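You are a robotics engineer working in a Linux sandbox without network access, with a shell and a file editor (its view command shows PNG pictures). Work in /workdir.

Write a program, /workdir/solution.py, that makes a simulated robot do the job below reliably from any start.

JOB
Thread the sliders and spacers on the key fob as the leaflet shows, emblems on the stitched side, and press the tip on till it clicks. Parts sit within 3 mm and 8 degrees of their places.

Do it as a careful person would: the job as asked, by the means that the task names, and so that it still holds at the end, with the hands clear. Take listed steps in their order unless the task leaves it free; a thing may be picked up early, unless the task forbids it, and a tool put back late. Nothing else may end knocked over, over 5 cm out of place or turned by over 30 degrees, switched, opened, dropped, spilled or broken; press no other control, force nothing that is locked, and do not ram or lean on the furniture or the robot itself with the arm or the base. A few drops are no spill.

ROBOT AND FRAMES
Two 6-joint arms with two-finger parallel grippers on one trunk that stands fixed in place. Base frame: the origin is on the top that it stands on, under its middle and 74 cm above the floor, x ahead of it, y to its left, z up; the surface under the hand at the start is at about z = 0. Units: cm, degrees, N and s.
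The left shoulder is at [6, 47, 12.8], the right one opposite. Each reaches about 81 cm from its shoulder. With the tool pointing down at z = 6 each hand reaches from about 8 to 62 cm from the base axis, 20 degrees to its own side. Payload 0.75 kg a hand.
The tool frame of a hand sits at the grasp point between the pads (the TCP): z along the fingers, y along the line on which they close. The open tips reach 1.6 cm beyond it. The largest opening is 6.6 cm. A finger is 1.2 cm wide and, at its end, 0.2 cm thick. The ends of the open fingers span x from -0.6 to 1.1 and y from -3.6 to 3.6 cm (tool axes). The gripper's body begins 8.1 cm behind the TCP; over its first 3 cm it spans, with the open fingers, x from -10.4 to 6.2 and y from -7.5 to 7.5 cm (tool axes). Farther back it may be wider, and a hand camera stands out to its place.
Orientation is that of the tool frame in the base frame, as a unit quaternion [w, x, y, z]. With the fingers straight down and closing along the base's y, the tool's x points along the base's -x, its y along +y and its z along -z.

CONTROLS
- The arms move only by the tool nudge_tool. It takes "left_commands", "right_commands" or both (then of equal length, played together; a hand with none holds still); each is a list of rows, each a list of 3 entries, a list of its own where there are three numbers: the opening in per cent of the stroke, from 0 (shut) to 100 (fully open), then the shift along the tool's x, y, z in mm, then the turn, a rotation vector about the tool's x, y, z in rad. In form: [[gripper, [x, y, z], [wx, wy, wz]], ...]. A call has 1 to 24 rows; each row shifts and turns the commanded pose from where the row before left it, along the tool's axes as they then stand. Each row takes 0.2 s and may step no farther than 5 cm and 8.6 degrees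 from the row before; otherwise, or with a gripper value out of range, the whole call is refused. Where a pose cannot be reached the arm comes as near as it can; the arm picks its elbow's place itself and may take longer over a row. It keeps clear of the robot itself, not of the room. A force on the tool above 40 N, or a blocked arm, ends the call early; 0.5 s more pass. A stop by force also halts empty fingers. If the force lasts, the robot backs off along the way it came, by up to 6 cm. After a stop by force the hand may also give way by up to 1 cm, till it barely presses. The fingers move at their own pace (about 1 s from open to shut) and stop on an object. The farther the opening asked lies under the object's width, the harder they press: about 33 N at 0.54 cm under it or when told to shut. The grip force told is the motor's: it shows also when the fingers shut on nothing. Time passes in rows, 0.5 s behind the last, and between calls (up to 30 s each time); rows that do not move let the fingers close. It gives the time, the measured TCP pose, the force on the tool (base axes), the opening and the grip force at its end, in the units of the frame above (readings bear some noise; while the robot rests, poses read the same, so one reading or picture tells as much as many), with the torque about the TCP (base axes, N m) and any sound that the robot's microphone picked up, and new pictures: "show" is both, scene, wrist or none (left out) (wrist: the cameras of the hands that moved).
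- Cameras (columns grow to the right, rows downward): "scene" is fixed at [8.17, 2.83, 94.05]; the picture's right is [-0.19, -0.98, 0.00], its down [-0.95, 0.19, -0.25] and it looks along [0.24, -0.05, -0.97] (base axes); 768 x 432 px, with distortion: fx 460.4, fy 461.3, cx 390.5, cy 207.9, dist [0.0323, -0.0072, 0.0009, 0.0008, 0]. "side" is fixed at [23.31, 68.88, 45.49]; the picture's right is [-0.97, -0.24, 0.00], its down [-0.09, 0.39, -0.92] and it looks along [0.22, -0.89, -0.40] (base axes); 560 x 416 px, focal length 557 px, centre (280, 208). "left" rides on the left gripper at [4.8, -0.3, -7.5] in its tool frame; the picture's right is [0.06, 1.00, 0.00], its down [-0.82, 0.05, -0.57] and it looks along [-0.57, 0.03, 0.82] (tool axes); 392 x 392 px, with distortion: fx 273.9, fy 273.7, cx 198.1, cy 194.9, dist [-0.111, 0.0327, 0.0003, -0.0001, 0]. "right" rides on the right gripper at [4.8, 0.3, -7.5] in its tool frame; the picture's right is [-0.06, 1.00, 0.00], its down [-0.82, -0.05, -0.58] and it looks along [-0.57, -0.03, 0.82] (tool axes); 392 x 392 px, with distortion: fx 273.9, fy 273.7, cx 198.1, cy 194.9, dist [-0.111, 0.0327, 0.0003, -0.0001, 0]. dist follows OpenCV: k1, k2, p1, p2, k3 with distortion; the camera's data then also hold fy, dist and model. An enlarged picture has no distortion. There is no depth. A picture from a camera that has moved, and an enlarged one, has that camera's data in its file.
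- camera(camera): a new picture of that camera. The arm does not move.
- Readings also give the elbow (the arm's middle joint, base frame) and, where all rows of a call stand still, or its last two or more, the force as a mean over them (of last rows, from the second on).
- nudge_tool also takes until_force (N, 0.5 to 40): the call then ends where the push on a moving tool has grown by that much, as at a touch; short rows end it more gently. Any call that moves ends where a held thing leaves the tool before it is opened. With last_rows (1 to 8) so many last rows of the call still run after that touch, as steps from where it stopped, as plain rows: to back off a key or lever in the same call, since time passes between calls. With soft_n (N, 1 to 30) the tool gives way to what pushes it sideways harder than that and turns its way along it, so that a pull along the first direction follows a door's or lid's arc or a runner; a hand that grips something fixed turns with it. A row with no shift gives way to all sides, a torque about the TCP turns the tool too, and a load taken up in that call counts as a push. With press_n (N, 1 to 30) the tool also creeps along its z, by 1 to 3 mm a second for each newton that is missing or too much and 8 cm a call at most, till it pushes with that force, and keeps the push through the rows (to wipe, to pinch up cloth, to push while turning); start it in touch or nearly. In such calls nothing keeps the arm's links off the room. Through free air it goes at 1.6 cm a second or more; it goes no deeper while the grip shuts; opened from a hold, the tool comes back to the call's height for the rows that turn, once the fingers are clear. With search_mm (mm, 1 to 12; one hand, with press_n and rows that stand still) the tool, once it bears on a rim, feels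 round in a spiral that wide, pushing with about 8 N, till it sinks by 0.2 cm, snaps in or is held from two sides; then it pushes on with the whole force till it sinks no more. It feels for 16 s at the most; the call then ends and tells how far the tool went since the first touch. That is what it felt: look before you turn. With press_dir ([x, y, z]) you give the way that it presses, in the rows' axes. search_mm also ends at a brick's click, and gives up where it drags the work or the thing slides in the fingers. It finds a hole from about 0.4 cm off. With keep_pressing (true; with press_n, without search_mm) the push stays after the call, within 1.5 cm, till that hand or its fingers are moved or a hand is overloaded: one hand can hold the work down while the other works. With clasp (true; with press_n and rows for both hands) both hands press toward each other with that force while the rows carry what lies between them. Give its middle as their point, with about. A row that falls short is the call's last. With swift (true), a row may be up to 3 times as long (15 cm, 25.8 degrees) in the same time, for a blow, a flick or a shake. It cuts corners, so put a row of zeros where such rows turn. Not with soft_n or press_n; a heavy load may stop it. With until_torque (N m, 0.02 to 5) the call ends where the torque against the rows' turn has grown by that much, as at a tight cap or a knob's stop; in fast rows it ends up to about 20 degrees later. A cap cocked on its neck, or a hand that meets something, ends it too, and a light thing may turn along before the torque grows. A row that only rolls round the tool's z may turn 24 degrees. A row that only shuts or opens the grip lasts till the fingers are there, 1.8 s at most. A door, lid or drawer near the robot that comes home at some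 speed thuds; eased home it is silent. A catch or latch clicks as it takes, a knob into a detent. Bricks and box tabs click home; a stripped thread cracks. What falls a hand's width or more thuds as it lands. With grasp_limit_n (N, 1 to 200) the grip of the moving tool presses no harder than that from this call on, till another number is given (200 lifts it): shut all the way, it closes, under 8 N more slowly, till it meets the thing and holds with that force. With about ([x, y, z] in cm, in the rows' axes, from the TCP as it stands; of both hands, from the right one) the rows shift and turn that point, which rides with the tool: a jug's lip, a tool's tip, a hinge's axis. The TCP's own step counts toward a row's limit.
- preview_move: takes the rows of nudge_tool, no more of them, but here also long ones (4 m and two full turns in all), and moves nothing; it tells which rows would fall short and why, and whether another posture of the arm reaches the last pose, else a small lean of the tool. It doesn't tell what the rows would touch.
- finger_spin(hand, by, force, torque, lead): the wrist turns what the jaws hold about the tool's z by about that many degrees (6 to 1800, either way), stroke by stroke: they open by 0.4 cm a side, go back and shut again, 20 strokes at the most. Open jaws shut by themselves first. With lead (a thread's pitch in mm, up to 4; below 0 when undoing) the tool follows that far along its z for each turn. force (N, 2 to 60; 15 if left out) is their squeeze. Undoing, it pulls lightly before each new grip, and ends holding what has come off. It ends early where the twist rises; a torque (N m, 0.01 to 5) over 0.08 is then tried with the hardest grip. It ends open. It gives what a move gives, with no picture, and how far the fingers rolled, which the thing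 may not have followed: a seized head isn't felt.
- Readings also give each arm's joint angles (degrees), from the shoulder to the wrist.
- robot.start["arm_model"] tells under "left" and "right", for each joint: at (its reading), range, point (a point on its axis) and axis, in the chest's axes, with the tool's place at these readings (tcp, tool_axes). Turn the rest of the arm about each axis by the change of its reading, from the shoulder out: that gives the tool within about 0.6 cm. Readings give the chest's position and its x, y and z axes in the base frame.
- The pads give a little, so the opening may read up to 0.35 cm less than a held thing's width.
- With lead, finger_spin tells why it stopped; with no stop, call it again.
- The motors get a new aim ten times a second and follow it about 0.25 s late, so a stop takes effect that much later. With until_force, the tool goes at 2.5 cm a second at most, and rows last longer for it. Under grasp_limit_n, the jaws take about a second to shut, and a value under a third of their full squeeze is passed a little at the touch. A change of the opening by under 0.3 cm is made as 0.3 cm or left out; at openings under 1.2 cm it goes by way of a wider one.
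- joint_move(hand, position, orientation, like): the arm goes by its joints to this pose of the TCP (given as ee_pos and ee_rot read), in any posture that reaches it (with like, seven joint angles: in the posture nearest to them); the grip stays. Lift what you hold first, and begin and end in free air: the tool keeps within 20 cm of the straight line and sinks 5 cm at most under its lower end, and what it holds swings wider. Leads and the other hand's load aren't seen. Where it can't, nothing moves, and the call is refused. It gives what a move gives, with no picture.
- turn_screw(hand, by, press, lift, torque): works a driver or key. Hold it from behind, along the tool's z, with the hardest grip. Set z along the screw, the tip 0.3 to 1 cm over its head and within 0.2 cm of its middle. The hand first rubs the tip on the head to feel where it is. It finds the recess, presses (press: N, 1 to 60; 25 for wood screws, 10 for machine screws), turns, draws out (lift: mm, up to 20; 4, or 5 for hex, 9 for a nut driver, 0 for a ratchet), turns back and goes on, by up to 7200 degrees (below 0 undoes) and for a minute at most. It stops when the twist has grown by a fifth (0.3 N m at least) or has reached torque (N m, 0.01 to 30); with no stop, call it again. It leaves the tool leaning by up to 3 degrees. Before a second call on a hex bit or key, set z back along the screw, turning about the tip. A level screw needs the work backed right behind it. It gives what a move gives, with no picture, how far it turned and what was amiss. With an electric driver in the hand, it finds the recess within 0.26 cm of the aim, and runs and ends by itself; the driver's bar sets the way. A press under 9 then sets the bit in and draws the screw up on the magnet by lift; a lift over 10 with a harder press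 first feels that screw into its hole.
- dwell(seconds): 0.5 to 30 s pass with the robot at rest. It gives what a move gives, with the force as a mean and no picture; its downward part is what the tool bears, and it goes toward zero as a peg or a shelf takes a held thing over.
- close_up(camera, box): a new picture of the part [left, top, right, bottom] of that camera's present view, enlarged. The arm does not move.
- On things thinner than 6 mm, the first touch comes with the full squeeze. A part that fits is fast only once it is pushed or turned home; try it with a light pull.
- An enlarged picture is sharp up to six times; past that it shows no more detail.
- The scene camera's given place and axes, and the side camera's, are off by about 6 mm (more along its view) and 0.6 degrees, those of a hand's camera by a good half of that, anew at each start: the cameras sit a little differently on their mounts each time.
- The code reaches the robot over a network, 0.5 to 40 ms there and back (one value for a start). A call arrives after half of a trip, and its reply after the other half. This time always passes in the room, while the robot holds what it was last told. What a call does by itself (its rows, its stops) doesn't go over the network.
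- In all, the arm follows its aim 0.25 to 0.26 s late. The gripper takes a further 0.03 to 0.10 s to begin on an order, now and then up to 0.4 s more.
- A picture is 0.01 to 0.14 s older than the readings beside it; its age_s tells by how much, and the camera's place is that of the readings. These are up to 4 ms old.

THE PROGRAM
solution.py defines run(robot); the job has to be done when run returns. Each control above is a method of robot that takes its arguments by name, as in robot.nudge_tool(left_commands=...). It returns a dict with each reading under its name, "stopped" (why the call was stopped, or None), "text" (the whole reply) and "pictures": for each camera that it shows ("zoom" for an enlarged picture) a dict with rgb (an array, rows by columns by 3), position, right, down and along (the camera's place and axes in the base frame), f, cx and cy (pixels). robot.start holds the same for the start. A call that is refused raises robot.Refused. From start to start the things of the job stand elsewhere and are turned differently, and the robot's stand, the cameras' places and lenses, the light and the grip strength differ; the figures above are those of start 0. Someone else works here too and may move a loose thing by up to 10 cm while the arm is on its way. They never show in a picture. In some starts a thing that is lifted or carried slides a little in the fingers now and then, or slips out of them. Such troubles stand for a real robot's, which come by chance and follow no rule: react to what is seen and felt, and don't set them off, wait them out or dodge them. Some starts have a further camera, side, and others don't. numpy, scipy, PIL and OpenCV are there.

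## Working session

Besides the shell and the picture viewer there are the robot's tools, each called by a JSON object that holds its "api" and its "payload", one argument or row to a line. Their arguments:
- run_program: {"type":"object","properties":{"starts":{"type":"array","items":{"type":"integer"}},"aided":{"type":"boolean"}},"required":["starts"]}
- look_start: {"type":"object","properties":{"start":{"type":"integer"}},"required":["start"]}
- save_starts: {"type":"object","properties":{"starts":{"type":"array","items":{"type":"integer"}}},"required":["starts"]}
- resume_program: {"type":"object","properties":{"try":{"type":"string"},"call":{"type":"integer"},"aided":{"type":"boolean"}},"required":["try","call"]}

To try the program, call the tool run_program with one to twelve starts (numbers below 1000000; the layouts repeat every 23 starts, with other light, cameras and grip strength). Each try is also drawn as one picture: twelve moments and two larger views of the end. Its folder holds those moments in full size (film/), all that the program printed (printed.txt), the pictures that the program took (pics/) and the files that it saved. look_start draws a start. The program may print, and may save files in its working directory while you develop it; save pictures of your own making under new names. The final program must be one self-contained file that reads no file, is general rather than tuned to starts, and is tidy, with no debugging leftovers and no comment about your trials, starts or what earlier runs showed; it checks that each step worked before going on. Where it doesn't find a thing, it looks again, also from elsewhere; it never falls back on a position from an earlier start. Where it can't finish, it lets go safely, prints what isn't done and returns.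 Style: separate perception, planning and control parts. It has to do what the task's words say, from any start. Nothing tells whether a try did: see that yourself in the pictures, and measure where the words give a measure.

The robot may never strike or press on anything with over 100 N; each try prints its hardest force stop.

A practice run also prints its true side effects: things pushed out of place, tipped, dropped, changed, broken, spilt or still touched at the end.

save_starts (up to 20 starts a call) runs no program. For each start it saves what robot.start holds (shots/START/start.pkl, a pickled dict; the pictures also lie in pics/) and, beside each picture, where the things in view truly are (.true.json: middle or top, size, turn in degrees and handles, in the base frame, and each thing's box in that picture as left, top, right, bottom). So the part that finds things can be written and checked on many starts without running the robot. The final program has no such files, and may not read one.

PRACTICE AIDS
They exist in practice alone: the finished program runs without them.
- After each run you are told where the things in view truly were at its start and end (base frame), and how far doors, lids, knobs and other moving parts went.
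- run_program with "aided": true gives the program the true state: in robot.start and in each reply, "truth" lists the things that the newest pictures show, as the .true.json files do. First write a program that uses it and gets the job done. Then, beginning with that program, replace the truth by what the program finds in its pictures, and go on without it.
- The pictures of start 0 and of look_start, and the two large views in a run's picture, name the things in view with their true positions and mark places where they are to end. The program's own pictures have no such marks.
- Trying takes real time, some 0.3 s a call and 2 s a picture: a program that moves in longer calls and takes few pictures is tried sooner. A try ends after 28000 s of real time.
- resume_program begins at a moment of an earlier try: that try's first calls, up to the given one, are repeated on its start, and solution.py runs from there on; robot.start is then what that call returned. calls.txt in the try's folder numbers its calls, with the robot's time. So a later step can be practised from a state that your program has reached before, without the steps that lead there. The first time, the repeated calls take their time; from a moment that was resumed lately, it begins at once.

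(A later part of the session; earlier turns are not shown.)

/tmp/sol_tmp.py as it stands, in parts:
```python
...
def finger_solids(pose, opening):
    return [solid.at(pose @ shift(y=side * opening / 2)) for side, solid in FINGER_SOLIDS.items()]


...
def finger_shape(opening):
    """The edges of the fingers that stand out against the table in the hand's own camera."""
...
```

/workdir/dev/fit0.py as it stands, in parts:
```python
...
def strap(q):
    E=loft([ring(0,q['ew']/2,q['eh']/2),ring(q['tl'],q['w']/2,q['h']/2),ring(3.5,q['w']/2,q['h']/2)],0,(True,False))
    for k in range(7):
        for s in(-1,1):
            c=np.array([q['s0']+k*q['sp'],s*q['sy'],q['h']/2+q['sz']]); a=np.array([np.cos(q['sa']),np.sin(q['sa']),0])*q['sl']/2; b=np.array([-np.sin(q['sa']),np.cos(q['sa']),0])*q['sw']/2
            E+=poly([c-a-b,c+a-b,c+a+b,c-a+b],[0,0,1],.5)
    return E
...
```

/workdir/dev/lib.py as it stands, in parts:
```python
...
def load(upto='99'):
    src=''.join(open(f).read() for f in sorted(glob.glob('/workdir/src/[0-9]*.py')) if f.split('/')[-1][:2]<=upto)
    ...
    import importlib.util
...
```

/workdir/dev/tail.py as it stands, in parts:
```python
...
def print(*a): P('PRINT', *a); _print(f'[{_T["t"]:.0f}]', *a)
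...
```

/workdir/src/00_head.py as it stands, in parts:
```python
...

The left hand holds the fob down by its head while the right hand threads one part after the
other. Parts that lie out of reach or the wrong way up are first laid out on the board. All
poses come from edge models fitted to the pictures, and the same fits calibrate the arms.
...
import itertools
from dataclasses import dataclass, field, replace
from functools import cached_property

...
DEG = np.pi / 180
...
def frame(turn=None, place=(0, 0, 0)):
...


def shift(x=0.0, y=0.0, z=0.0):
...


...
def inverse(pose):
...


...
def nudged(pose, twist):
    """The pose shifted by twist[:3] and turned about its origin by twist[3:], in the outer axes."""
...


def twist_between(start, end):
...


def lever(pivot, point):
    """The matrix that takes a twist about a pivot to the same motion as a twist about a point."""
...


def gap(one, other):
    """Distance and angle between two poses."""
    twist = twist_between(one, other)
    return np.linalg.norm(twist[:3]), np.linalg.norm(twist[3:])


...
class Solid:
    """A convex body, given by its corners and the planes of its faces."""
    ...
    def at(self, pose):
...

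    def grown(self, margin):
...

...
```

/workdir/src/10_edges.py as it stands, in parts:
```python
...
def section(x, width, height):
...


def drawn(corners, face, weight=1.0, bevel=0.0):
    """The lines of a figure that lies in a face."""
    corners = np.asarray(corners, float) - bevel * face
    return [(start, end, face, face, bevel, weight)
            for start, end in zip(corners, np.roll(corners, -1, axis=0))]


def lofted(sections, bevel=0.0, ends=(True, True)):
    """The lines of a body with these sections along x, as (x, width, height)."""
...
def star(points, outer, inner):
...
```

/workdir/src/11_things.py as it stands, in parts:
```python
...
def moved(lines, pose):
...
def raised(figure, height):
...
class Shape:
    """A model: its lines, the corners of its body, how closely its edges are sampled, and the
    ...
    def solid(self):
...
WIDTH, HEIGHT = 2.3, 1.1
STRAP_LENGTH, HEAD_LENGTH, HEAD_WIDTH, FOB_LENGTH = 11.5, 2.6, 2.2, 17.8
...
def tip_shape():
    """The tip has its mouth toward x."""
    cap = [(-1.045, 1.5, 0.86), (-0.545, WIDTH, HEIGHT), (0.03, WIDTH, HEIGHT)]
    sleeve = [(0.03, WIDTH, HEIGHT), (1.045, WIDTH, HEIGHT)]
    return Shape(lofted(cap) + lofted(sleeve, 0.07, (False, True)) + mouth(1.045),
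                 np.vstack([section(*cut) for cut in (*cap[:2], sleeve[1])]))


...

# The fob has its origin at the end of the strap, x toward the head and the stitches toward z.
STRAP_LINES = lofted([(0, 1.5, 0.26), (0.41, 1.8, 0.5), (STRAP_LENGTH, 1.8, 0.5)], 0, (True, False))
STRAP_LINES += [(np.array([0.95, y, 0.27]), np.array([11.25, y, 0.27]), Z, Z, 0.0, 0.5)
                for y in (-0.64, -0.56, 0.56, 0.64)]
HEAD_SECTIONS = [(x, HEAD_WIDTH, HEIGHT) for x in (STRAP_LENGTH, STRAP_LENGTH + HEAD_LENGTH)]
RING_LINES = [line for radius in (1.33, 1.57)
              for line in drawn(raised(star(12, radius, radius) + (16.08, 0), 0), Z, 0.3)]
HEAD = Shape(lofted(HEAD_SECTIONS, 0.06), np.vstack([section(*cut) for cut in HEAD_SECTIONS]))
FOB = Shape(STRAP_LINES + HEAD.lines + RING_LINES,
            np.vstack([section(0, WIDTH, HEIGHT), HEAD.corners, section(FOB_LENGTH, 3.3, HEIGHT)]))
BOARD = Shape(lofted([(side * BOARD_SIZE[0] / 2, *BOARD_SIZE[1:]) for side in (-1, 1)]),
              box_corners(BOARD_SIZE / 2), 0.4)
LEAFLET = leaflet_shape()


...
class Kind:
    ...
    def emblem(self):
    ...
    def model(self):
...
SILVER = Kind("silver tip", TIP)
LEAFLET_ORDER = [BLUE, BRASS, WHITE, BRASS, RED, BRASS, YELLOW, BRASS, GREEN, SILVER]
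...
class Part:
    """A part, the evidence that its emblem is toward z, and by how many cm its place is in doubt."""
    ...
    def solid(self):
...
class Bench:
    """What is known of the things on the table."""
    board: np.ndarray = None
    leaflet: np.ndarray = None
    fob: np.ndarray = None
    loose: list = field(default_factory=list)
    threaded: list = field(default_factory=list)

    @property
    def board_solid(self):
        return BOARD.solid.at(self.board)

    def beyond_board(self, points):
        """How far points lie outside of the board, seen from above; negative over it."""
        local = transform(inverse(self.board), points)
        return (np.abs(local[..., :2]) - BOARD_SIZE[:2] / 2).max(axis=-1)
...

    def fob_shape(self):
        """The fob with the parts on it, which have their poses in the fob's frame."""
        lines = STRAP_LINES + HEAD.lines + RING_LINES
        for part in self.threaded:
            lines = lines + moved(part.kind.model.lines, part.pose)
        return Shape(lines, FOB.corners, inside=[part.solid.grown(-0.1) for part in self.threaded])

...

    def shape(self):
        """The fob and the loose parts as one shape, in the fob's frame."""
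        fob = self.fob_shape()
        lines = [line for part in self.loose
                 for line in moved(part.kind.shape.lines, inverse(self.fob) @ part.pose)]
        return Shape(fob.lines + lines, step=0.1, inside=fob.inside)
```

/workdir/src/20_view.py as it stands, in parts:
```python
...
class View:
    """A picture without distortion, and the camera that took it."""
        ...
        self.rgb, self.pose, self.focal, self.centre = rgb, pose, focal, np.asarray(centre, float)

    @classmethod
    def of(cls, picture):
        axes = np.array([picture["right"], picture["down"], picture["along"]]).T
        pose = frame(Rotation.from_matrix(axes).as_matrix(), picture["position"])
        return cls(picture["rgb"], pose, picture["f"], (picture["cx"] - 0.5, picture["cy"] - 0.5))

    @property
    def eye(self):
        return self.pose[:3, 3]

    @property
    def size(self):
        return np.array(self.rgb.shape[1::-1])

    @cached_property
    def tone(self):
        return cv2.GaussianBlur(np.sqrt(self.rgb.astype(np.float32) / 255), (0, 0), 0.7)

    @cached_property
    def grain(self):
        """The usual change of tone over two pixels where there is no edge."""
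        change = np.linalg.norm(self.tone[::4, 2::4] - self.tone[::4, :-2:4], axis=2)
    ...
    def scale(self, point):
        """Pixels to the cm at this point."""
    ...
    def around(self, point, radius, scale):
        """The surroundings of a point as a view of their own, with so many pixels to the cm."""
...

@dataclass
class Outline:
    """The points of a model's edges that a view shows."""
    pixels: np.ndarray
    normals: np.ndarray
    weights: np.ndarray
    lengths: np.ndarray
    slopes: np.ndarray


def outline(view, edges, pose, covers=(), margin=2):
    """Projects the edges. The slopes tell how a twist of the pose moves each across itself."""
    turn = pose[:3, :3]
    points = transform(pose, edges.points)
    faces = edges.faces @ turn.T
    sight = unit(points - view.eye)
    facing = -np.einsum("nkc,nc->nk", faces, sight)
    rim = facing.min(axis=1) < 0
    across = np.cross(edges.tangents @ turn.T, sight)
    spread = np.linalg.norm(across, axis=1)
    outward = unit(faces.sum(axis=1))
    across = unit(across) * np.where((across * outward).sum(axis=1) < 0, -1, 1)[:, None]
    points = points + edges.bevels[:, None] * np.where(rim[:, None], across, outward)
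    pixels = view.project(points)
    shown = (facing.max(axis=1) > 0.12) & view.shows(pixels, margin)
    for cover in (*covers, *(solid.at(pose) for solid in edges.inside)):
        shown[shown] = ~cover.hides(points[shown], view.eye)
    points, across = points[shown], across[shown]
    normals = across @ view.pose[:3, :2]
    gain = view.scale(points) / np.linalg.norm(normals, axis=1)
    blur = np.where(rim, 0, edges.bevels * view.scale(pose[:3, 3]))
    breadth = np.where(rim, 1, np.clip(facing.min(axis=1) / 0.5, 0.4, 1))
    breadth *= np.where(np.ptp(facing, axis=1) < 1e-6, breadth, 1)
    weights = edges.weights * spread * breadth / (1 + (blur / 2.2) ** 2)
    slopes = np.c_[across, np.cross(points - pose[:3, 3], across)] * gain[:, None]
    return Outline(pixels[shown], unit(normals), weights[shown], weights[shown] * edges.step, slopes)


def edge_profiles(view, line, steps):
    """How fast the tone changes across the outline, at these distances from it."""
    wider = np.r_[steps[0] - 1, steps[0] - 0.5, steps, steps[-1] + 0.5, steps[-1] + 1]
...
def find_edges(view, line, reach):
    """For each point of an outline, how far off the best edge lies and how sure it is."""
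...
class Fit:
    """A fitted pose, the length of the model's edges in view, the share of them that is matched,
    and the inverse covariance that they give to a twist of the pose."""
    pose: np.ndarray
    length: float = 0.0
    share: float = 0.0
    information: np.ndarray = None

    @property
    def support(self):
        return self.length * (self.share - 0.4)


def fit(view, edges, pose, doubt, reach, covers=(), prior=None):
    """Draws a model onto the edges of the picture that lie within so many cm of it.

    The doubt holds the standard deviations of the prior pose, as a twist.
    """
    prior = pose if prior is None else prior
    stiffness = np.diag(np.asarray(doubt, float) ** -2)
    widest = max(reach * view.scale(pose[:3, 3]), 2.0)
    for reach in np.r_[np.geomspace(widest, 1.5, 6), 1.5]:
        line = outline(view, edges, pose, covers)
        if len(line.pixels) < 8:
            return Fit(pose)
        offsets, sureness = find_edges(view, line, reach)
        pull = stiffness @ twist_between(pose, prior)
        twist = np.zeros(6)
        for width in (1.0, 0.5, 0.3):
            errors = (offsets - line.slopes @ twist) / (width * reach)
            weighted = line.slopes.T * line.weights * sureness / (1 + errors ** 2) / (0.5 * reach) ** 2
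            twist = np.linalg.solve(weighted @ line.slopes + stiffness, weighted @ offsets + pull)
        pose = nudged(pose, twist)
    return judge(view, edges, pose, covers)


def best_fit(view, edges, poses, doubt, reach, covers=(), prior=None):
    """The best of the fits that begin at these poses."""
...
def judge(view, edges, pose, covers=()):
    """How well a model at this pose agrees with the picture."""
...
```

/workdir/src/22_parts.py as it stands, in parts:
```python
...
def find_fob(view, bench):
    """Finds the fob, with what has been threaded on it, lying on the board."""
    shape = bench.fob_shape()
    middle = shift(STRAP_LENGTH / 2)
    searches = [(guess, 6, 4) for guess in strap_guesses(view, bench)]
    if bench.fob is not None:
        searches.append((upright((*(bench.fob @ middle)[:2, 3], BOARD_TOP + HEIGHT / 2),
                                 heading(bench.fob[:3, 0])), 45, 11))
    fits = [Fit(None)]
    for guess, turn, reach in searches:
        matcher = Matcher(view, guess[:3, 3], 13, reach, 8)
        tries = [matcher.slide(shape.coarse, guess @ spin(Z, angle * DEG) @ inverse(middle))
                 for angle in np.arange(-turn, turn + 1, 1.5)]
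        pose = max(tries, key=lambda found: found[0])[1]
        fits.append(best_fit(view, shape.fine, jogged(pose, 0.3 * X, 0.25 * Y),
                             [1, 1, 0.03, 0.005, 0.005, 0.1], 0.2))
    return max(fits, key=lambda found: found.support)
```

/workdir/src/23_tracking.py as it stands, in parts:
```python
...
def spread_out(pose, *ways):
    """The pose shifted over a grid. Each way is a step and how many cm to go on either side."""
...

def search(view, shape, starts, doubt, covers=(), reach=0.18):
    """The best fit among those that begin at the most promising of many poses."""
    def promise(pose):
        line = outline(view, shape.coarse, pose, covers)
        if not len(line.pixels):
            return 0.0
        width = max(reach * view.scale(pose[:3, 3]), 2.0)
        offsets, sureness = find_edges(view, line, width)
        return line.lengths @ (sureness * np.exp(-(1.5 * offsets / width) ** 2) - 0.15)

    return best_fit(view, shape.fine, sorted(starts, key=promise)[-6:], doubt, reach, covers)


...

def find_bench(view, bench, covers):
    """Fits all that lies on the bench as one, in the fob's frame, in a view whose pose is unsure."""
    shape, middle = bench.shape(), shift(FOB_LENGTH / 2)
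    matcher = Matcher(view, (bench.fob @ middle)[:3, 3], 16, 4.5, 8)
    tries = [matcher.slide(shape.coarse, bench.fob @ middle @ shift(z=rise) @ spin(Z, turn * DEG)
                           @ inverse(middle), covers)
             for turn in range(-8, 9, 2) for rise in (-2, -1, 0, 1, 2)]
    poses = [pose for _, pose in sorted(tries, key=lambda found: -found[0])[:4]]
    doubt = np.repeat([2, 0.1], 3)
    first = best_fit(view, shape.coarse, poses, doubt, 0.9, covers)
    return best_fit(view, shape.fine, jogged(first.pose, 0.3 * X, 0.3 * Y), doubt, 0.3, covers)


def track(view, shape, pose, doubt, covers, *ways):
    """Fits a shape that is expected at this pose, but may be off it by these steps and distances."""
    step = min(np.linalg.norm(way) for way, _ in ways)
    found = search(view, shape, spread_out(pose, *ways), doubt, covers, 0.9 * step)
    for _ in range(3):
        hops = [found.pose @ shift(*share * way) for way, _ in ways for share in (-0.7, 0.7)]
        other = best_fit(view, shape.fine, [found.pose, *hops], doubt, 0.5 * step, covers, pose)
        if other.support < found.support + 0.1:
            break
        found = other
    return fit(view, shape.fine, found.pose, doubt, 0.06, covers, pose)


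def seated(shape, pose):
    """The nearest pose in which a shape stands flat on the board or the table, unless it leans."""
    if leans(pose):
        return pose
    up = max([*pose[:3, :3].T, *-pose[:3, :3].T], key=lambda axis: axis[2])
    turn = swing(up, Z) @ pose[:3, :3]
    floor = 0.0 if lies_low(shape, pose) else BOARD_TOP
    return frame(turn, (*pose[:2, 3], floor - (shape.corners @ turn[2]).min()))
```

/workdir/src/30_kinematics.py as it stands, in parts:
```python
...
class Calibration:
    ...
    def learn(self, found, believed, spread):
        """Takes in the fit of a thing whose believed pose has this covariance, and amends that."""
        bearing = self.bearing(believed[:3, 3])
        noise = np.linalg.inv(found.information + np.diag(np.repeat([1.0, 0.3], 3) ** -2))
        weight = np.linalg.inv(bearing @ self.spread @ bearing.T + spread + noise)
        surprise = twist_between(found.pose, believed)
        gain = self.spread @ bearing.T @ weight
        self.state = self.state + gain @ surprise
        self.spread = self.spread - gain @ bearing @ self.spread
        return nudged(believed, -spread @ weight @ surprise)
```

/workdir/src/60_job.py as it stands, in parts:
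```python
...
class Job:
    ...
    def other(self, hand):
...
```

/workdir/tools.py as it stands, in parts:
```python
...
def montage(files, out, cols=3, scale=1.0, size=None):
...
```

View /workdir/v/a.png

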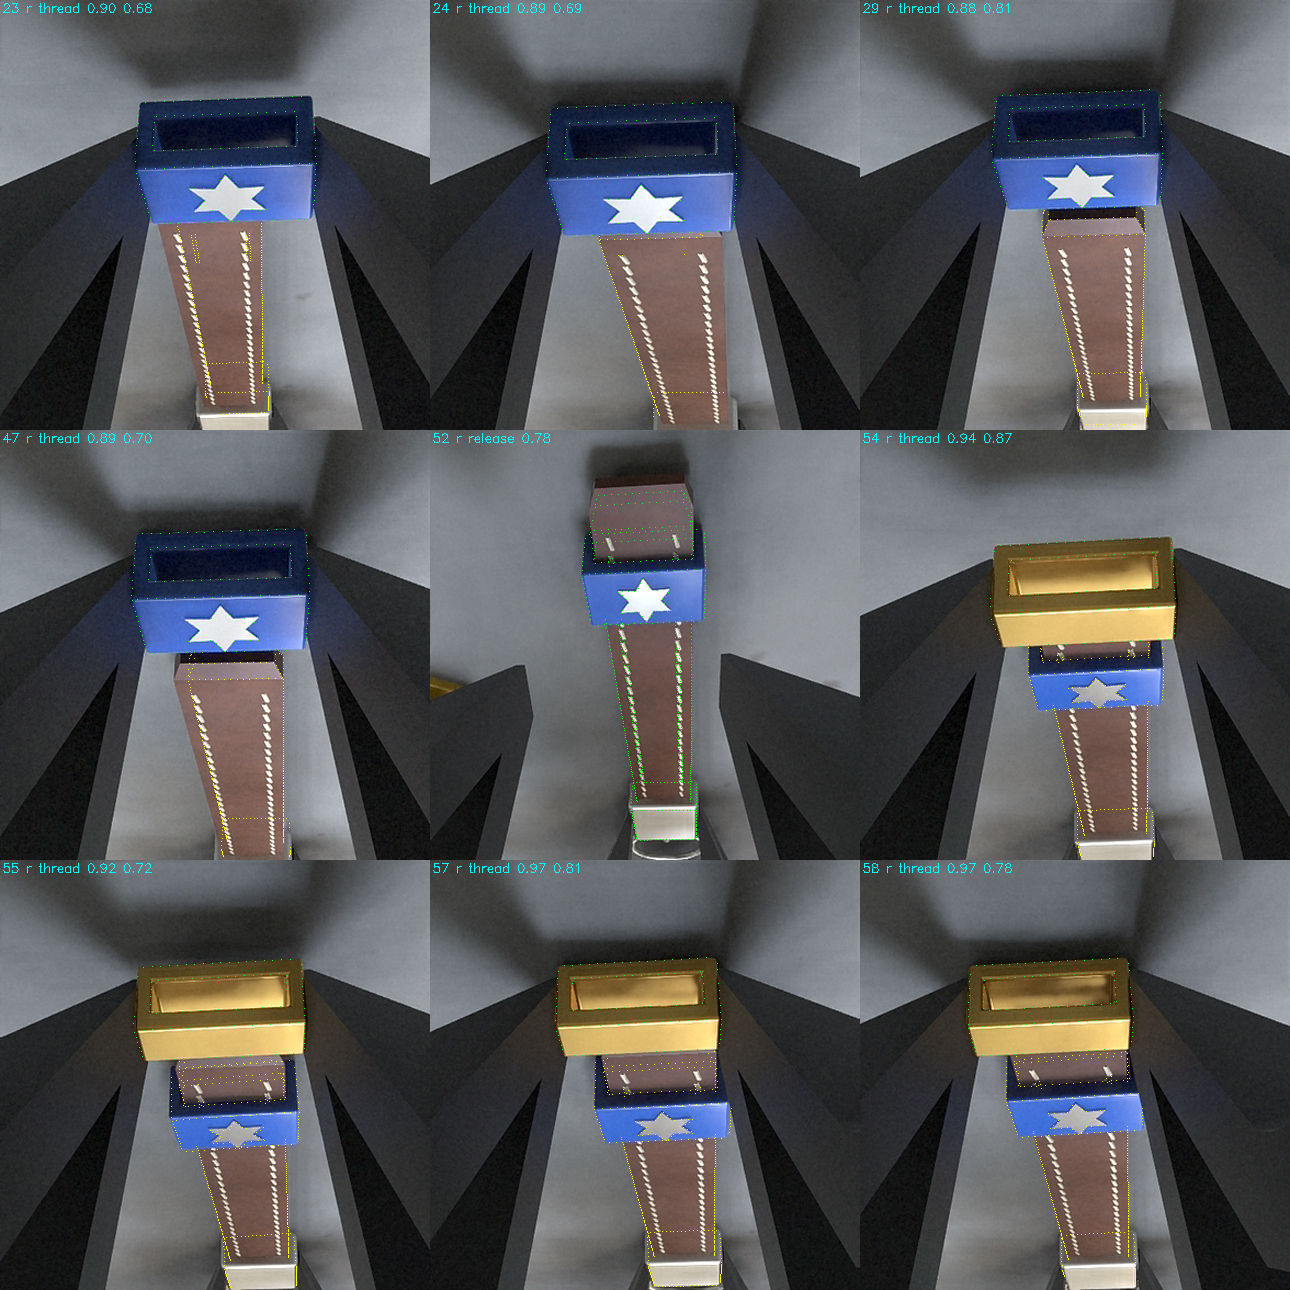

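```bash
cd /workdir && cp -r src /workdir/dev/src_014 && python3 - <<'EOF'
import re
def sub(path, old, new, count=1):
    s=open(path).read()
    assert old in s, (path, old)
    open(path,'w').write(s.replace(old,new,count))

# ---- head
sub('src/00_head.py','''The left hand holds the fob down by its head while the right hand threads one part after the
other.''','''The left hand holds the fob up by its head while the right hand threads one part after the
other.''')
sub('src/00_head.py','from functools import cached_property','from functools import cached_property, lru_cache')
sub('src/00_head.py','from dataclasses import dataclass, field, replace','from dataclasses import dataclass, field')
sub('src/00_head.py','''def gap(one, other):''','''def covariance(doubt, pivot=0 * X, point=0 * X):
    """The covariance, at a point, of a twist about a pivot that has these standard deviations."""
    bearing = lever(pivot, point) * doubt
    return bearing @ bearing.T


def gap(one, other):''')

# ---- things
s=open('src/11_things.py').read()
a=s.index('# The fob has its origin'); b=s.index('BOARD = Shape')
s=s[:a]+'''# The fob has its origin at the end of the strap, x toward the head and the stitches toward z.
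STRAP_SECTIONS = [(0, 1.5, 0.26), (0.41, 1.8, 0.5), (STRAP_LENGTH, 1.8, 0.5)]
HEAD_SECTIONS = [(x, HEAD_WIDTH, HEIGHT) for x in (STRAP_LENGTH, STRAP_LENGTH + HEAD_LENGTH)]
STITCH_LINES = [(np.array([0.95, y, 0.27]), np.array([11.25, y, 0.27]), Z, Z, 0.0, 0.5)
                for y in (-0.64, -0.56, 0.56, 0.64)]
RING_LINES = [line for radius in (1.33, 1.57)
              for line in drawn(raised(star(12, radius, radius) + (16.08, 0), 0), Z, 0.3)]
NOSE = Shape(lofted([*STRAP_SECTIONS[:2], (0.6, 1.8, 0.5)], 0, (True, False)))
STRAP = Shape(lofted(STRAP_SECTIONS, 0, (True, False)), corners_of(STRAP_SECTIONS))
HEAD = Shape(lofted(HEAD_SECTIONS, 0.06), corners_of(HEAD_SECTIONS))
FOB = Shape(STRAP.lines + STITCH_LINES + HEAD.lines + RING_LINES,
            corners_of([(0, WIDTH, HEIGHT), HEAD_SECTIONS[1], (FOB_LENGTH, 3.3, HEIGHT)]),
            inside=[STRAP.solid.grown(-0.04), HEAD.solid.grown(-0.1)])
'''+s[b:]
s=s.replace('''np.vstack([section(*cut) for cut in (*cap[:2], sleeve[1])]))''','''corners_of([*cap[:2], sleeve[1]]))''')
s=s.replace('''@dataclass
class Bench:''','''def stacked(kinds, bare):
    """Parts of these kinds in the fob's frame, packed together behind a bare end this long."""
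    ends = bare + np.cumsum([kind.length for kind in kinds[::-1]])[::-1]
    return [Part(kind, shift(end - kind.length / 2)) for kind, end in zip(kinds, ends)]


@lru_cache(maxsize=16)
def stack_shape(kinds, bare):
    parts = stacked(kinds, bare)
    corners = np.vstack([part.solid.corners for part in parts])
    lines = [line for part in parts for line in moved(part.kind.model.lines, part.pose)]
    return Shape(lines, corners, inside=[Solid.around(corners).grown(-0.1), *FOB.inside])


@lru_cache(maxsize=16)
def loaded_fob(kinds, bare):
    if not kinds:
        return FOB
    stack = stack_shape(kinds, bare)
    return Shape(FOB.lines + stack.lines, FOB.corners, inside=stack.inside)


@dataclass
class Bench:''')
s=s.replace('''    """What is known of the things on the table."""''','''    """What is known of the things on the table. The fob's pose is that in which it rests."""''')
s=s.replace('''    threaded: list = field(default_factory=list)
''','''    threaded: tuple = ()
    bare: float = STRAP_LENGTH
''')
a=s.index('    def fob_shape(self):'); b=s.index('    def shape(self):')
s=s[:a]+'''    def fob_shape(self):
        return loaded_fob(self.threaded, self.bare)

'''+s[b:]
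open('src/11_things.py','w').write(s)
sub('src/10_edges.py','''def drawn(corners''','''def corners_of(sections):
    return np.vstack([section(*cut) for cut in sections])


def drawn(corners''')

# ---- view
sub('src/20_view.py','''    @property
    def support(self):
        return self.length * (self.share - 0.4)
''','''    @property
    def support(self):
        return self.length * (self.share - 0.4)

    @property
    def noise(self):
        return np.linalg.inv(self.information + np.diag(np.repeat([1.0, 0.3], 3) ** -2))
''')
sub('src/20_view.py','''    information: np.ndarray = None
''','''    information: np.ndarray = 0.0
''')
sub('src/20_view.py','''    The doubt holds the standard deviations of the prior pose, as a twist.
''','''    The doubt holds the standard deviations or the covariance of the prior pose, as a twist.
''')
sub('src/20_view.py','''    stiffness = np.diag(np.asarray(doubt, float) ** -2)
''','''    stiffness = np.linalg.inv(doubt if np.ndim(doubt) == 2 else covariance(doubt))
''')
sub('src/30_kinematics.py','''        noise = np.linalg.inv(found.information + np.diag(np.repeat([1.0, 0.3], 3) ** -2))
        weight = np.linalg.inv(bearing @ self.spread @ bearing.T + spread + noise)''','''        weight = np.linalg.inv(bearing @ self.spread @ bearing.T + spread + found.noise)''')

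# ---- tracking
s=open('src/23_tracking.py').read()
a=s.index('def search('); b=s.index('def find_bench(')
s=s[:a]+'''def promising(view, shape, poses, covers, reach):
    """The few among many poses at which most of a shape's edges have an edge within reach."""
    def promise(pose):
        line = outline(view, shape.coarse, pose, covers)
        if not len(line.pixels):
            return 0.0
        width = max(reach * view.scale(pose[:3, 3]), 2.0)
        offsets, sureness = find_edges(view, line, width)
        return line.lengths @ (sureness * np.exp(-(1.5 * offsets / width) ** 2) - 0.15)

    return sorted(poses, key=promise)[-6:]


def find_fingers(view, opening):
    """Where the fingers are against their nominal place, in a view given in the tool frame."""
    shape = finger_shape(opening)
    poses = spread_out(np.eye(4), (0.2 * X, 0.8), (0.2 * Y, 0.8), (0.35 * Z, 0.7))
    return best_fit(view, shape.fine, promising(view, shape, poses, (), 0.18),
                    np.repeat([0.6, 0.005], 3), 0.18)


'''+s[b:]
a=s.index('def track('); b=s.index('def seated(')
s=s[:a]+'''@dataclass
class Belief:
    """A pose, and the covariance of the twist by which it may be off."""
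    pose: np.ndarray
    spread: np.ndarray

    @property
    def place(self):
        return self.pose[:3, 3]

    def doubt_along(self, direction):
        return np.sqrt(direction @ self.spread[:3, :3] @ direction)

    def loosened(self, doubt, pivot):
        return Belief(self.pose, self.spread + covariance(doubt, pivot, self.place))

    def surprise(self, found):
        twist = twist_between(self.pose, found.pose)
        return twist @ np.linalg.solve(self.spread + found.noise, twist)

    def updated(self, found):
        gain = self.spread @ np.linalg.inv(self.spread + found.noise)
        return Belief(nudged(self.pose, gain @ twist_between(self.pose, found.pose)),
                      self.spread - gain @ self.spread)


def track(view, shape, belief, covers):
    """Fits a shape about where it is believed to be."""
    step, prior = 0.2, belief.spread / 9
    ways = [(step * belief.pose[:3, :3].T @ axis, np.clip(3 * belief.doubt_along(axis), step, 1.6))
            for axis in view.pose[:3, :2].T]
    starts = promising(view, shape, spread_out(belief.pose, *ways), covers, 0.8 * step)
    fits = [fit(view, shape.fine, pose, prior, 0.8 * step, covers, belief.pose) for pose in starts]
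    fits.append(fit(view, shape.fine, belief.pose, prior, 0.4 * step, covers))
    best = max(fits, key=lambda found: found.support - belief.surprise(found) / 6)
    return fit(view, shape.fine, best.pose, prior, 0.06, covers, belief.pose)


def slid(view, shape, pose, covers, offsets):
    """Of these offsets along x, the one with which a shape agrees best with the picture."""
    return max(offsets, key=lambda x: judge(view, shape.fine, pose @ shift(x), covers).support)


def measure_bare(view, kinds, bare, pose, covers, reach):
    """The bare length of the strap and the fob's pose, from guesses that are off along x only."""
    stack, offsets = stack_shape(kinds, bare), np.arange(-reach, reach, 0.04)
    at_stack = slid(view, stack, pose, covers, offsets)
    hiding = [*covers, stack.solid.at(pose @ shift(at_stack))]
    at_fob = slid(view, HEAD if SILVER in kinds else NOSE, pose, hiding, offsets)
    return round(bare + at_stack - at_fob, 2), pose @ shift(at_fob)


'''+s[b:]
open('src/23_tracking.py','w').write(s)
EOF
cat > dev/h1.py <<'EOF'
# replay fob fits of run 014 with the new tracker
import sys; sys.path.insert(0,'/workdir/dev')
from lib import *; import show,time,cv2
from tools import montage
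G=load('30'); globals().update(G)
KINDS={k.name:k for k in LEAFLET_ORDER}
def tw(t): return f"{t[:3].round(2)} {(t[3:]/DEG).round(1)}"
def over(v,items,covers=(),px=430,text=''):
    l=dict(view=(v.rgb,),h='-',tag=text,draw=[])
    for e,T in items:
        o=outline(v,e,T,covers); l['draw'].append((o.pixels[o.weights>.1],0))
    return show.pic(l,0,px)
if __name__=='__main__':
  ims=[]
  for run in ('014_start1','014_start8'):
    L=show.log(run)['looks']
    for i,l in enumerate(L):
        b=l['bench']
        if l['tag']!='release' or not b['threaded'] or l['h']!='right': continue
        v=View(*l['view']); hand=v.pose@inverse(l['mount']); cov=finger_solids(hand,l['op'])+finger_solids(*l['other'])
        kinds=tuple(KINDS[n] for n,p in b['threaded']); bare=round(b['threaded'][-1][1][0,3]-kinds[-1].length/2,2)
        t=time.time()
        B=Belief(b['fob'],covariance([.35,.35,.35,.02,.02,.02]))
        f=track(v,loaded_fob(kinds,bare),B,cov)
        bare2,pose=measure_bare(v,kinds,bare,f.pose,cov,1.4)
        f2=track(v,loaded_fob(kinds,bare2),Belief(pose,B.spread/4),cov)
        last=stacked(kinds,bare2)[-1]
        print(run,i+1,len(kinds),bare,'->',bare2,round(f.share,2),round(f2.share,2),tw(twist_between(b['fob'],f2.pose)),'nose',round(judge(v,NOSE.fine,f2.pose,cov).share,2),round(time.time()-t,1))
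        ims.append(over(v,[(loaded_fob(kinds,bare2).fine,f2.pose)],cov,325,str(i+1)))
  montage(ims[:20],'/workdir/v/a.png',4)
EOF
OMP_NUM_THREADS=1 python3 dev/h1.py
```

```text
014_start1 52 1 1.12 -> 1.48 0.83 0.9 [-0.01 -0.38  0.84] [-0.3  0.1 -0.3] nose 0.67 1.4
014_start1 106 2 1.09 -> 1.69 0.75 0.87 [ 0.01 -0.04  0.05] [-0.1  0.1  0.1] nose 0.81 1.5
014_start1 114 3 1.25 -> 1.73 0.81 0.88 [ 0.01 -0.41 -0.01] [ 0.7 -0.2  0. ] nose 0.72 1.7
014_start1 122 4 1.3 -> 2.26 0.71 0.85 [-0.01 -0.05  0.06] [-0.   1.2 -0.1] nose 0.73 1.8
014_start1 130 5 1.13 -> 2.05 0.8 0.92 [ 0.06 -0.75 -0.03] [-0.1  0.4  0.2] nose 0.74 2.0
014_start1 143 6 1.01 -> 0.01 0.76 0.81 [-0.05  1.23 -0.07] [ 1.  -1.2  0.2] nose 0.42 2.2
014_start1 151 7 1.13 -> 2.41 0.82 0.92 [ 0.07 -1.24  0.  ] [ 0.2 -0.1  0.2] nose 0.79 2.3
014_start1 159 8 0.9 -> 0.02 0.81 0.79 [-0.03  1.18 -0.19] [0.8 0.6 0.1] nose 0.48 2.4
014_start1 167 9 -0.04 -> 0.52 0.86 0.88 [-0.31 -0.75 -0.12] [ 0.7 -0.5 -0.4] nose 0.65 2.5
014_start8 51 1 1.36 -> 2.4 0.77 0.83 [-0.87 -0.7   0.26] [ 1.2  0.7 -0.5] nose 0.69 1.4
014_start8 84 2 0.7 -> 1.02 0.65 0.71 [ 0.05 -0.13 -0.12] [-1.   0.8  0.3] nose 0.78 1.5
014_start8 93 3 1.42 -> 0.5 0.77 0.74 [0.05 0.97 0.03] [0.5 0.4 0.2] nose 0.46 1.6
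014_start8 117 4 -0.11 -> 1.17 0.59 0.6 [-0.5  -1.18 -0.02] [-0.6  0.2  0.4] nose 0.81 1.8
014_start8 136 5 0.9 -> 0.02 0.65 0.66 [-0.07  0.93  0.29] [-1.5  1.   0.6] nose 0.51 2.2
014_start8 145 6 1.24 -> 1.08 0.53 0.54 [-0.    0.36  0.14] [-0.3  0.5 -0.2] nose 0.42 2.0
014_start8 154 7 1.01 -> 0.21 0.57 0.63 [ 0.    0.86 -0.22] [1.4 0.8 0.1] nose 0.76 2.2
014_start8 163 8 0.71 -> 1.19 0.57 0.58 [-0.13  0.05  0.54] [ 0.8  1.4 -1. ] nose 0.58 2.4
014_start8 171 9 0.39 -> 0.87 0.54 0.56 [-0.01 -0.46 -0.  ] [-0.1  1.6  0.7] nose 0.68 2.7
014_start8 183 10 -0.79 -> 0.53 0.54 0.56 [ 0.16 -1.09  0.28] [-0.1 -0.4  0.5] nose 0.54 3.1
```

View /workdir/v/a.png

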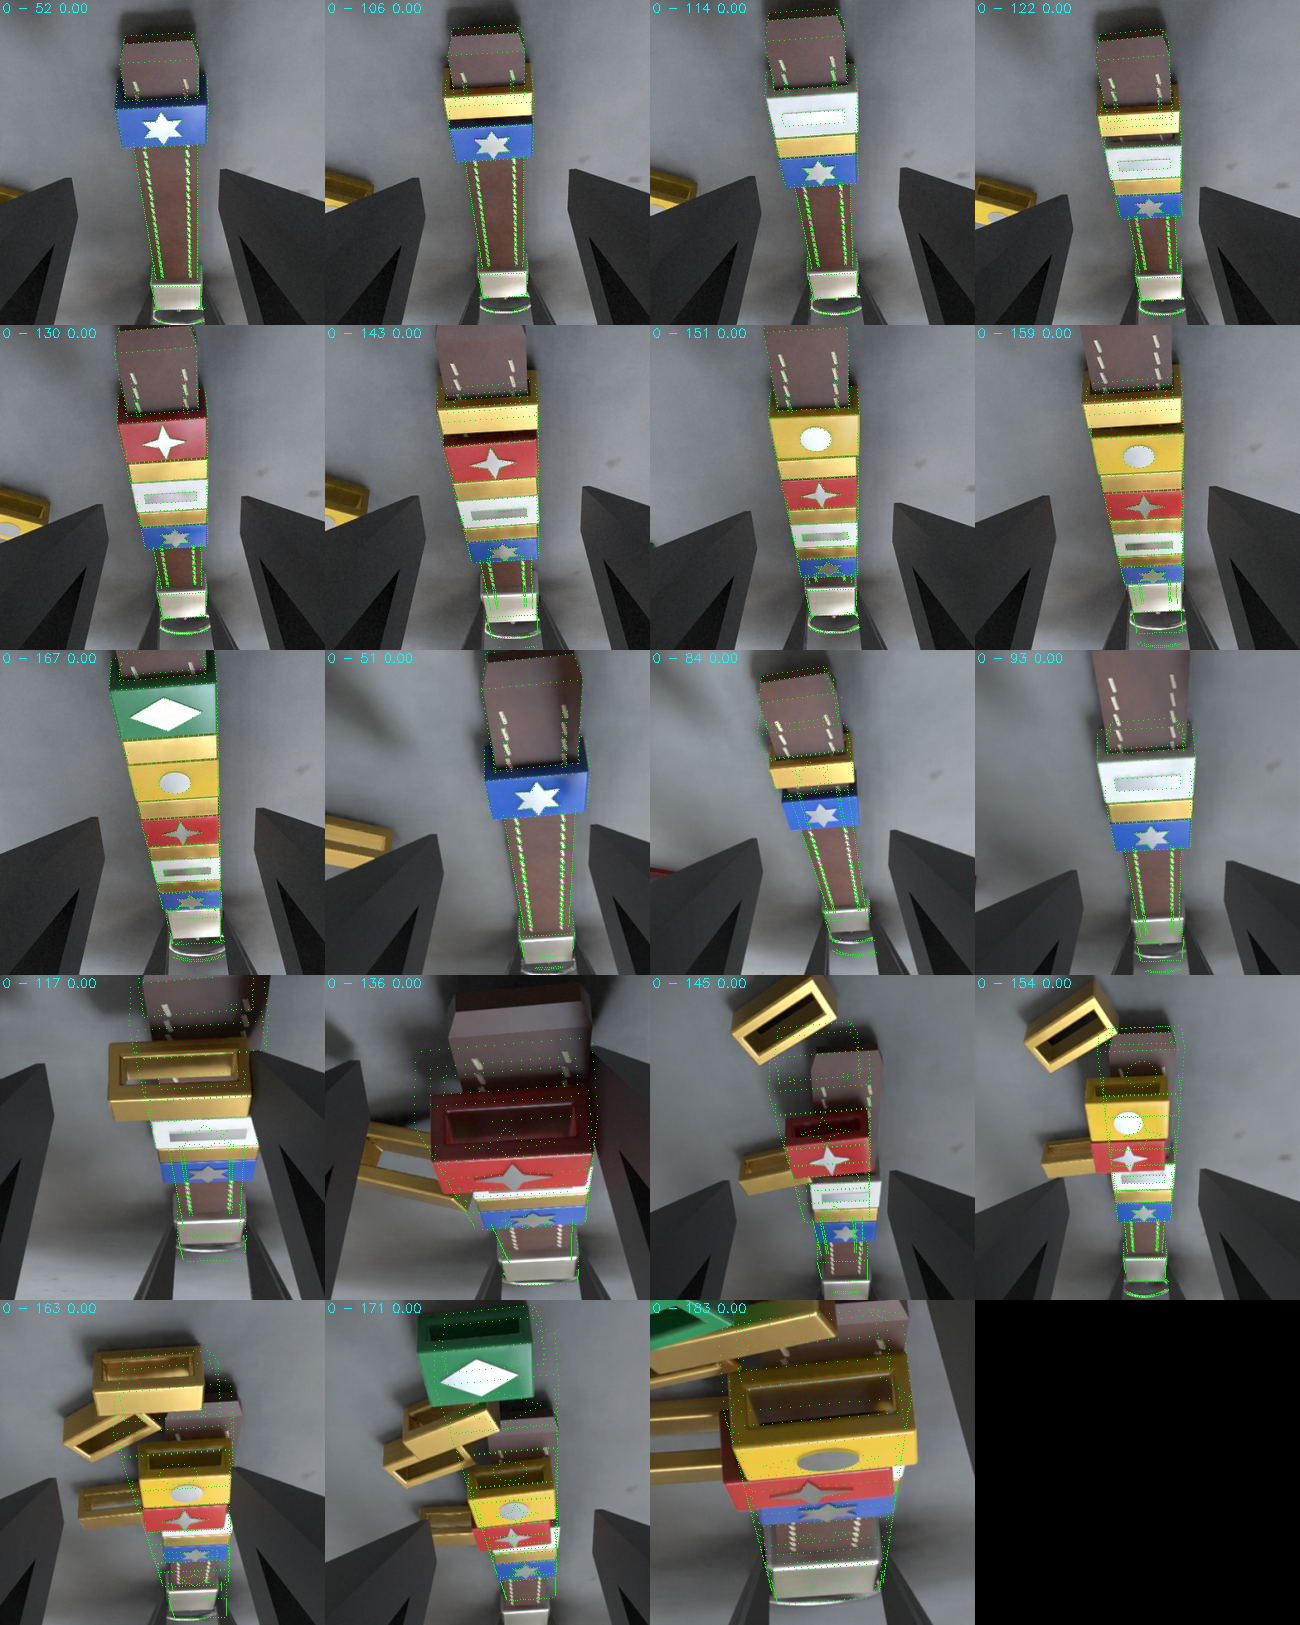

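```bash
cd /workdir && python3 - <<'EOF'
def sub(path, old, new, count=1):
    s=open(path).read()
    assert old in s, (path, old)
    open(path,'w').write(s.replace(old,new,count))
sub('src/00_head.py','from functools import cached_property, lru_cache','from functools import cached_property')
s=open('src/11_things.py').read()
a=s.index('def stacked('); b=s.index('@dataclass\nclass Bench')
s=s[:a]+'''def stack_shape(parts):
    """Parts on the strap as one shape, in the fob's frame."""
    corners = np.vstack([part.solid.corners for part in parts])
    lines = [line for part in parts for line in moved(part.kind.model.lines, part.pose)]
    return Shape(lines, corners, inside=[Solid.around(corners).grown(-0.1), *FOB.inside])


@dataclass(frozen=True)
class Load:
    """What is on the strap: a bare end, the newest part, a gap, and the others packed together."""
    kinds: tuple = ()
    bare: float = STRAP_LENGTH
    gap: float = 0.0

    @cached_property
    def parts(self):
        ends = self.bare + np.cumsum([kind.length for kind in self.kinds[::-1]])[::-1]
        ends[:-1] += self.gap
        return [Part(kind, shift(end - kind.length / 2)) for kind, end in zip(self.kinds, ends)]

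    @cached_property
    def fob(self):
        """The shape of the fob with this load."""
        if not self.kinds:
            return FOB
        stack = stack_shape(self.parts)
        return Shape(FOB.lines + stack.lines, FOB.corners, inside=stack.inside)

    def pushed(self, depth):
        """The load once something has come this far onto the strap."""
        way = max(depth - self.bare, 0)
        return Load(self.kinds, self.bare + way, max(self.gap - way, 0)) if way else self


'''+s[b:]
s=s.replace('''    threaded: tuple = ()
    bare: float = STRAP_LENGTH

    @property
    def board_solid''','''    load: Load = Load()

    @property
    def board_solid''')
s=s.replace('''    def fob_shape(self):
        return loaded_fob(self.threaded, self.bare)

''','')
s=s.replace("        fob = self.fob_shape()\n","        fob = self.load.fob\n")
open('src/11_things.py','w').write(s)
sub('src/22_parts.py','shape = bench.fob_shape()','shape = bench.load.fob')
s=open('src/23_tracking.py').read()
a=s.index('def measure_bare('); b=s.index('def seated(')
s=s[:a]+'''def measure_load(view, load, pose, covers, reach):
    """Amends a load and the fob's pose, whose pieces may each be off along the strap."""
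    offsets = np.arange(-reach, reach, 0.04)
    moves = []
    for parts in (load.parts[-1:], load.parts[:-1]):
        if parts:
            stack = stack_shape(parts)
            moves.append(slid(view, stack, pose, covers, offsets))
            covers = [*covers, stack.solid.at(pose @ shift(moves[-1]))]
    at_fob = slid(view, HEAD if SILVER in load.kinds else NOSE, pose, covers, offsets)
    return (Load(load.kinds, load.bare + moves[0] - at_fob, max(load.gap + moves[-1] - moves[0], 0)),
            pose @ shift(at_fob))


def part_share(view, part, fob, covers):
    """How much is matched of a part on the strap and of its emblem, whichever is less."""
    stack = stack_shape([part])
    shares = [judge(view, stack.fine, fob, covers).share]
    if part.kind.figure is not None:
        shares.append(judge(view, part.kind.emblem.fine, fob @ part.pose, covers).share)
    return min(shares)


'''+s[b:]
s=s.replace('''def promising(view, shape, poses, covers, reach):''','''def promising(view, shape, poses, covers, reach, count):''').replace('key=promise)[-6:]','key=promise)[-count:]').replace('poses, (), 0.18),','poses, (), 0.18, 6),').replace('covers, 0.8 * step)\n    fits','covers, 0.8 * step, 4)\n    fits')
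open('src/23_tracking.py','w').write(s)
s=open('dev/h1.py').read()
a=s.index("        f=track("); b=s.index("  montage(")
s=s[:a]+'''        ld=Load(kinds,max(bare,1.0) if i>150 else bare)
        f=track(v,ld.fob,B,cov)
        ld2,pose=measure_load(v,ld,f.pose,cov,1.4)
        f2=track(v,ld2.fob,Belief(pose,B.spread/4),cov)
        print(run,i+1,len(kinds),bare,'->',round(ld2.bare,2),round(ld2.gap,2),round(f.share,2),round(f2.share,2),tw(twist_between(b['fob'],f2.pose)),'nose',round(judge(v,NOSE.fine,f2.pose,cov).share,2),'part',round(part_share(v,ld2.parts[-1],f2.pose,cov),2),round(time.time()-t,1))
        ims.append(over(v,[(ld2.fob.fine,f2.pose)],cov,325,str(i+1)))
'''+s[b:]
open('dev/h1.py','w').write(s)
EOF
OMP_NUM_THREADS=1 python3 dev/h1.py
```

```text
014_start1 52 1 1.12 -> 1.48 0.0 0.83 0.9 [-0.01 -0.38  0.84] [-0.3  0.1 -0.3] nose 0.67 part 0.95 1.1
014_start1 106 2 1.09 -> 1.37 0.28 0.75 0.9 [ 0.01 -0.09  0.11] [-0.3  0.1  0.1] nose 0.81 part 0.85 1.2
014_start1 114 3 1.25 -> 1.73 0.04 0.81 0.88 [ 0.01 -0.39 -0.05] [ 0.8 -0.2  0. ] nose 0.72 part 0.81 1.4
014_start1 122 4 1.3 -> 1.82 0.4 0.71 0.9 [-0.01 -0.06  0.07] [ 0.1  1.2 -0. ] nose 0.73 part 0.9 1.5
014_start1 130 5 1.13 -> 2.05 0.0 0.8 0.92 [ 0.06 -0.75 -0.03] [-0.1  0.4  0.2] nose 0.74 part 0.96 1.6
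014_start1 143 6 1.01 -> 0.45 0.36 0.76 0.82 [-0.01  0.45 -0.11] [ 1.3 -1.   0.1] nose 0.47 part 0.81 1.7
014_start1 151 7 1.13 -> 2.41 0.0 0.82 0.92 [ 0.07 -1.24  0.  ] [ 0.2 -0.1  0.2] nose 0.79 part 0.97 1.8
014_start1 159 8 0.9 -> 0.48 0.32 0.8 0.85 [ 0.01  0.35 -0.17] [0.8 0.6 0.1] nose 0.49 part 0.81 1.9
014_start1 167 9 -0.04 -> 1.88 0.04 0.7 0.69 [-0.37  0.02 -0.03] [ 0.2  0.  -0.5] nose 0.55 part 0.47 2.0
014_start8 51 1 1.36 -> 2.4 0.0 0.77 0.83 [-0.87 -0.7   0.26] [ 1.2  0.7 -0.5] nose 0.69 part 0.93 1.2
014_start8 84 2 0.7 -> 2.06 0 0.65 0.76 [ 0.01 -0.22  0.03] [-1.4  0.8  0.1] nose 0.81 part 0.88 1.3
014_start8 93 3 1.42 -> 0.5 0.04 0.77 0.77 [0.05 0.95 0.05] [-0.2  0.4  0.2] nose 0.46 part 0.85 1.5
014_start8 117 4 -0.11 -> 1.17 0.04 0.59 0.63 [-0.5  -1.2   0.01] [-1.   0.4  0.4] nose 0.83 part 0.58 1.6
014_start8 136 5 0.9 -> 0.06 0 0.65 0.67 [-0.07  0.96  0.27] [-1.5  0.9  0.7] nose 0.57 part 0.45 1.9
014_start8 145 6 1.24 -> 2.28 0 0.53 0.52 [-0.2   0.4   0.22] [-0.1  0.4 -0.2] nose 0.43 part 0.57 2.0
014_start8 154 7 1.01 -> 0.21 0.0 0.57 0.63 [ 0.    0.86 -0.22] [1.4 0.8 0.1] nose 0.76 part 0.47 2.0
014_start8 163 8 0.71 -> -0.76 1.16 0.57 0.58 [-0.16  0.59  0.08] [-1.5  1.5  0.2] nose 0.5 part 0.46 2.1
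014_start8 171 9 0.39 -> 2.2 0 0.54 0.59 [0.07 0.02 0.02] [1.3 1.1 1.3] nose 0.62 part 0.5 2.4
014_start8 183 10 -0.79 -> 0.84 0.28 0.52 0.56 [-0.12  0.29 -0.33] [ 0.8 -0.6 -0.9] nose 0.44 part 0.66 2.7
```

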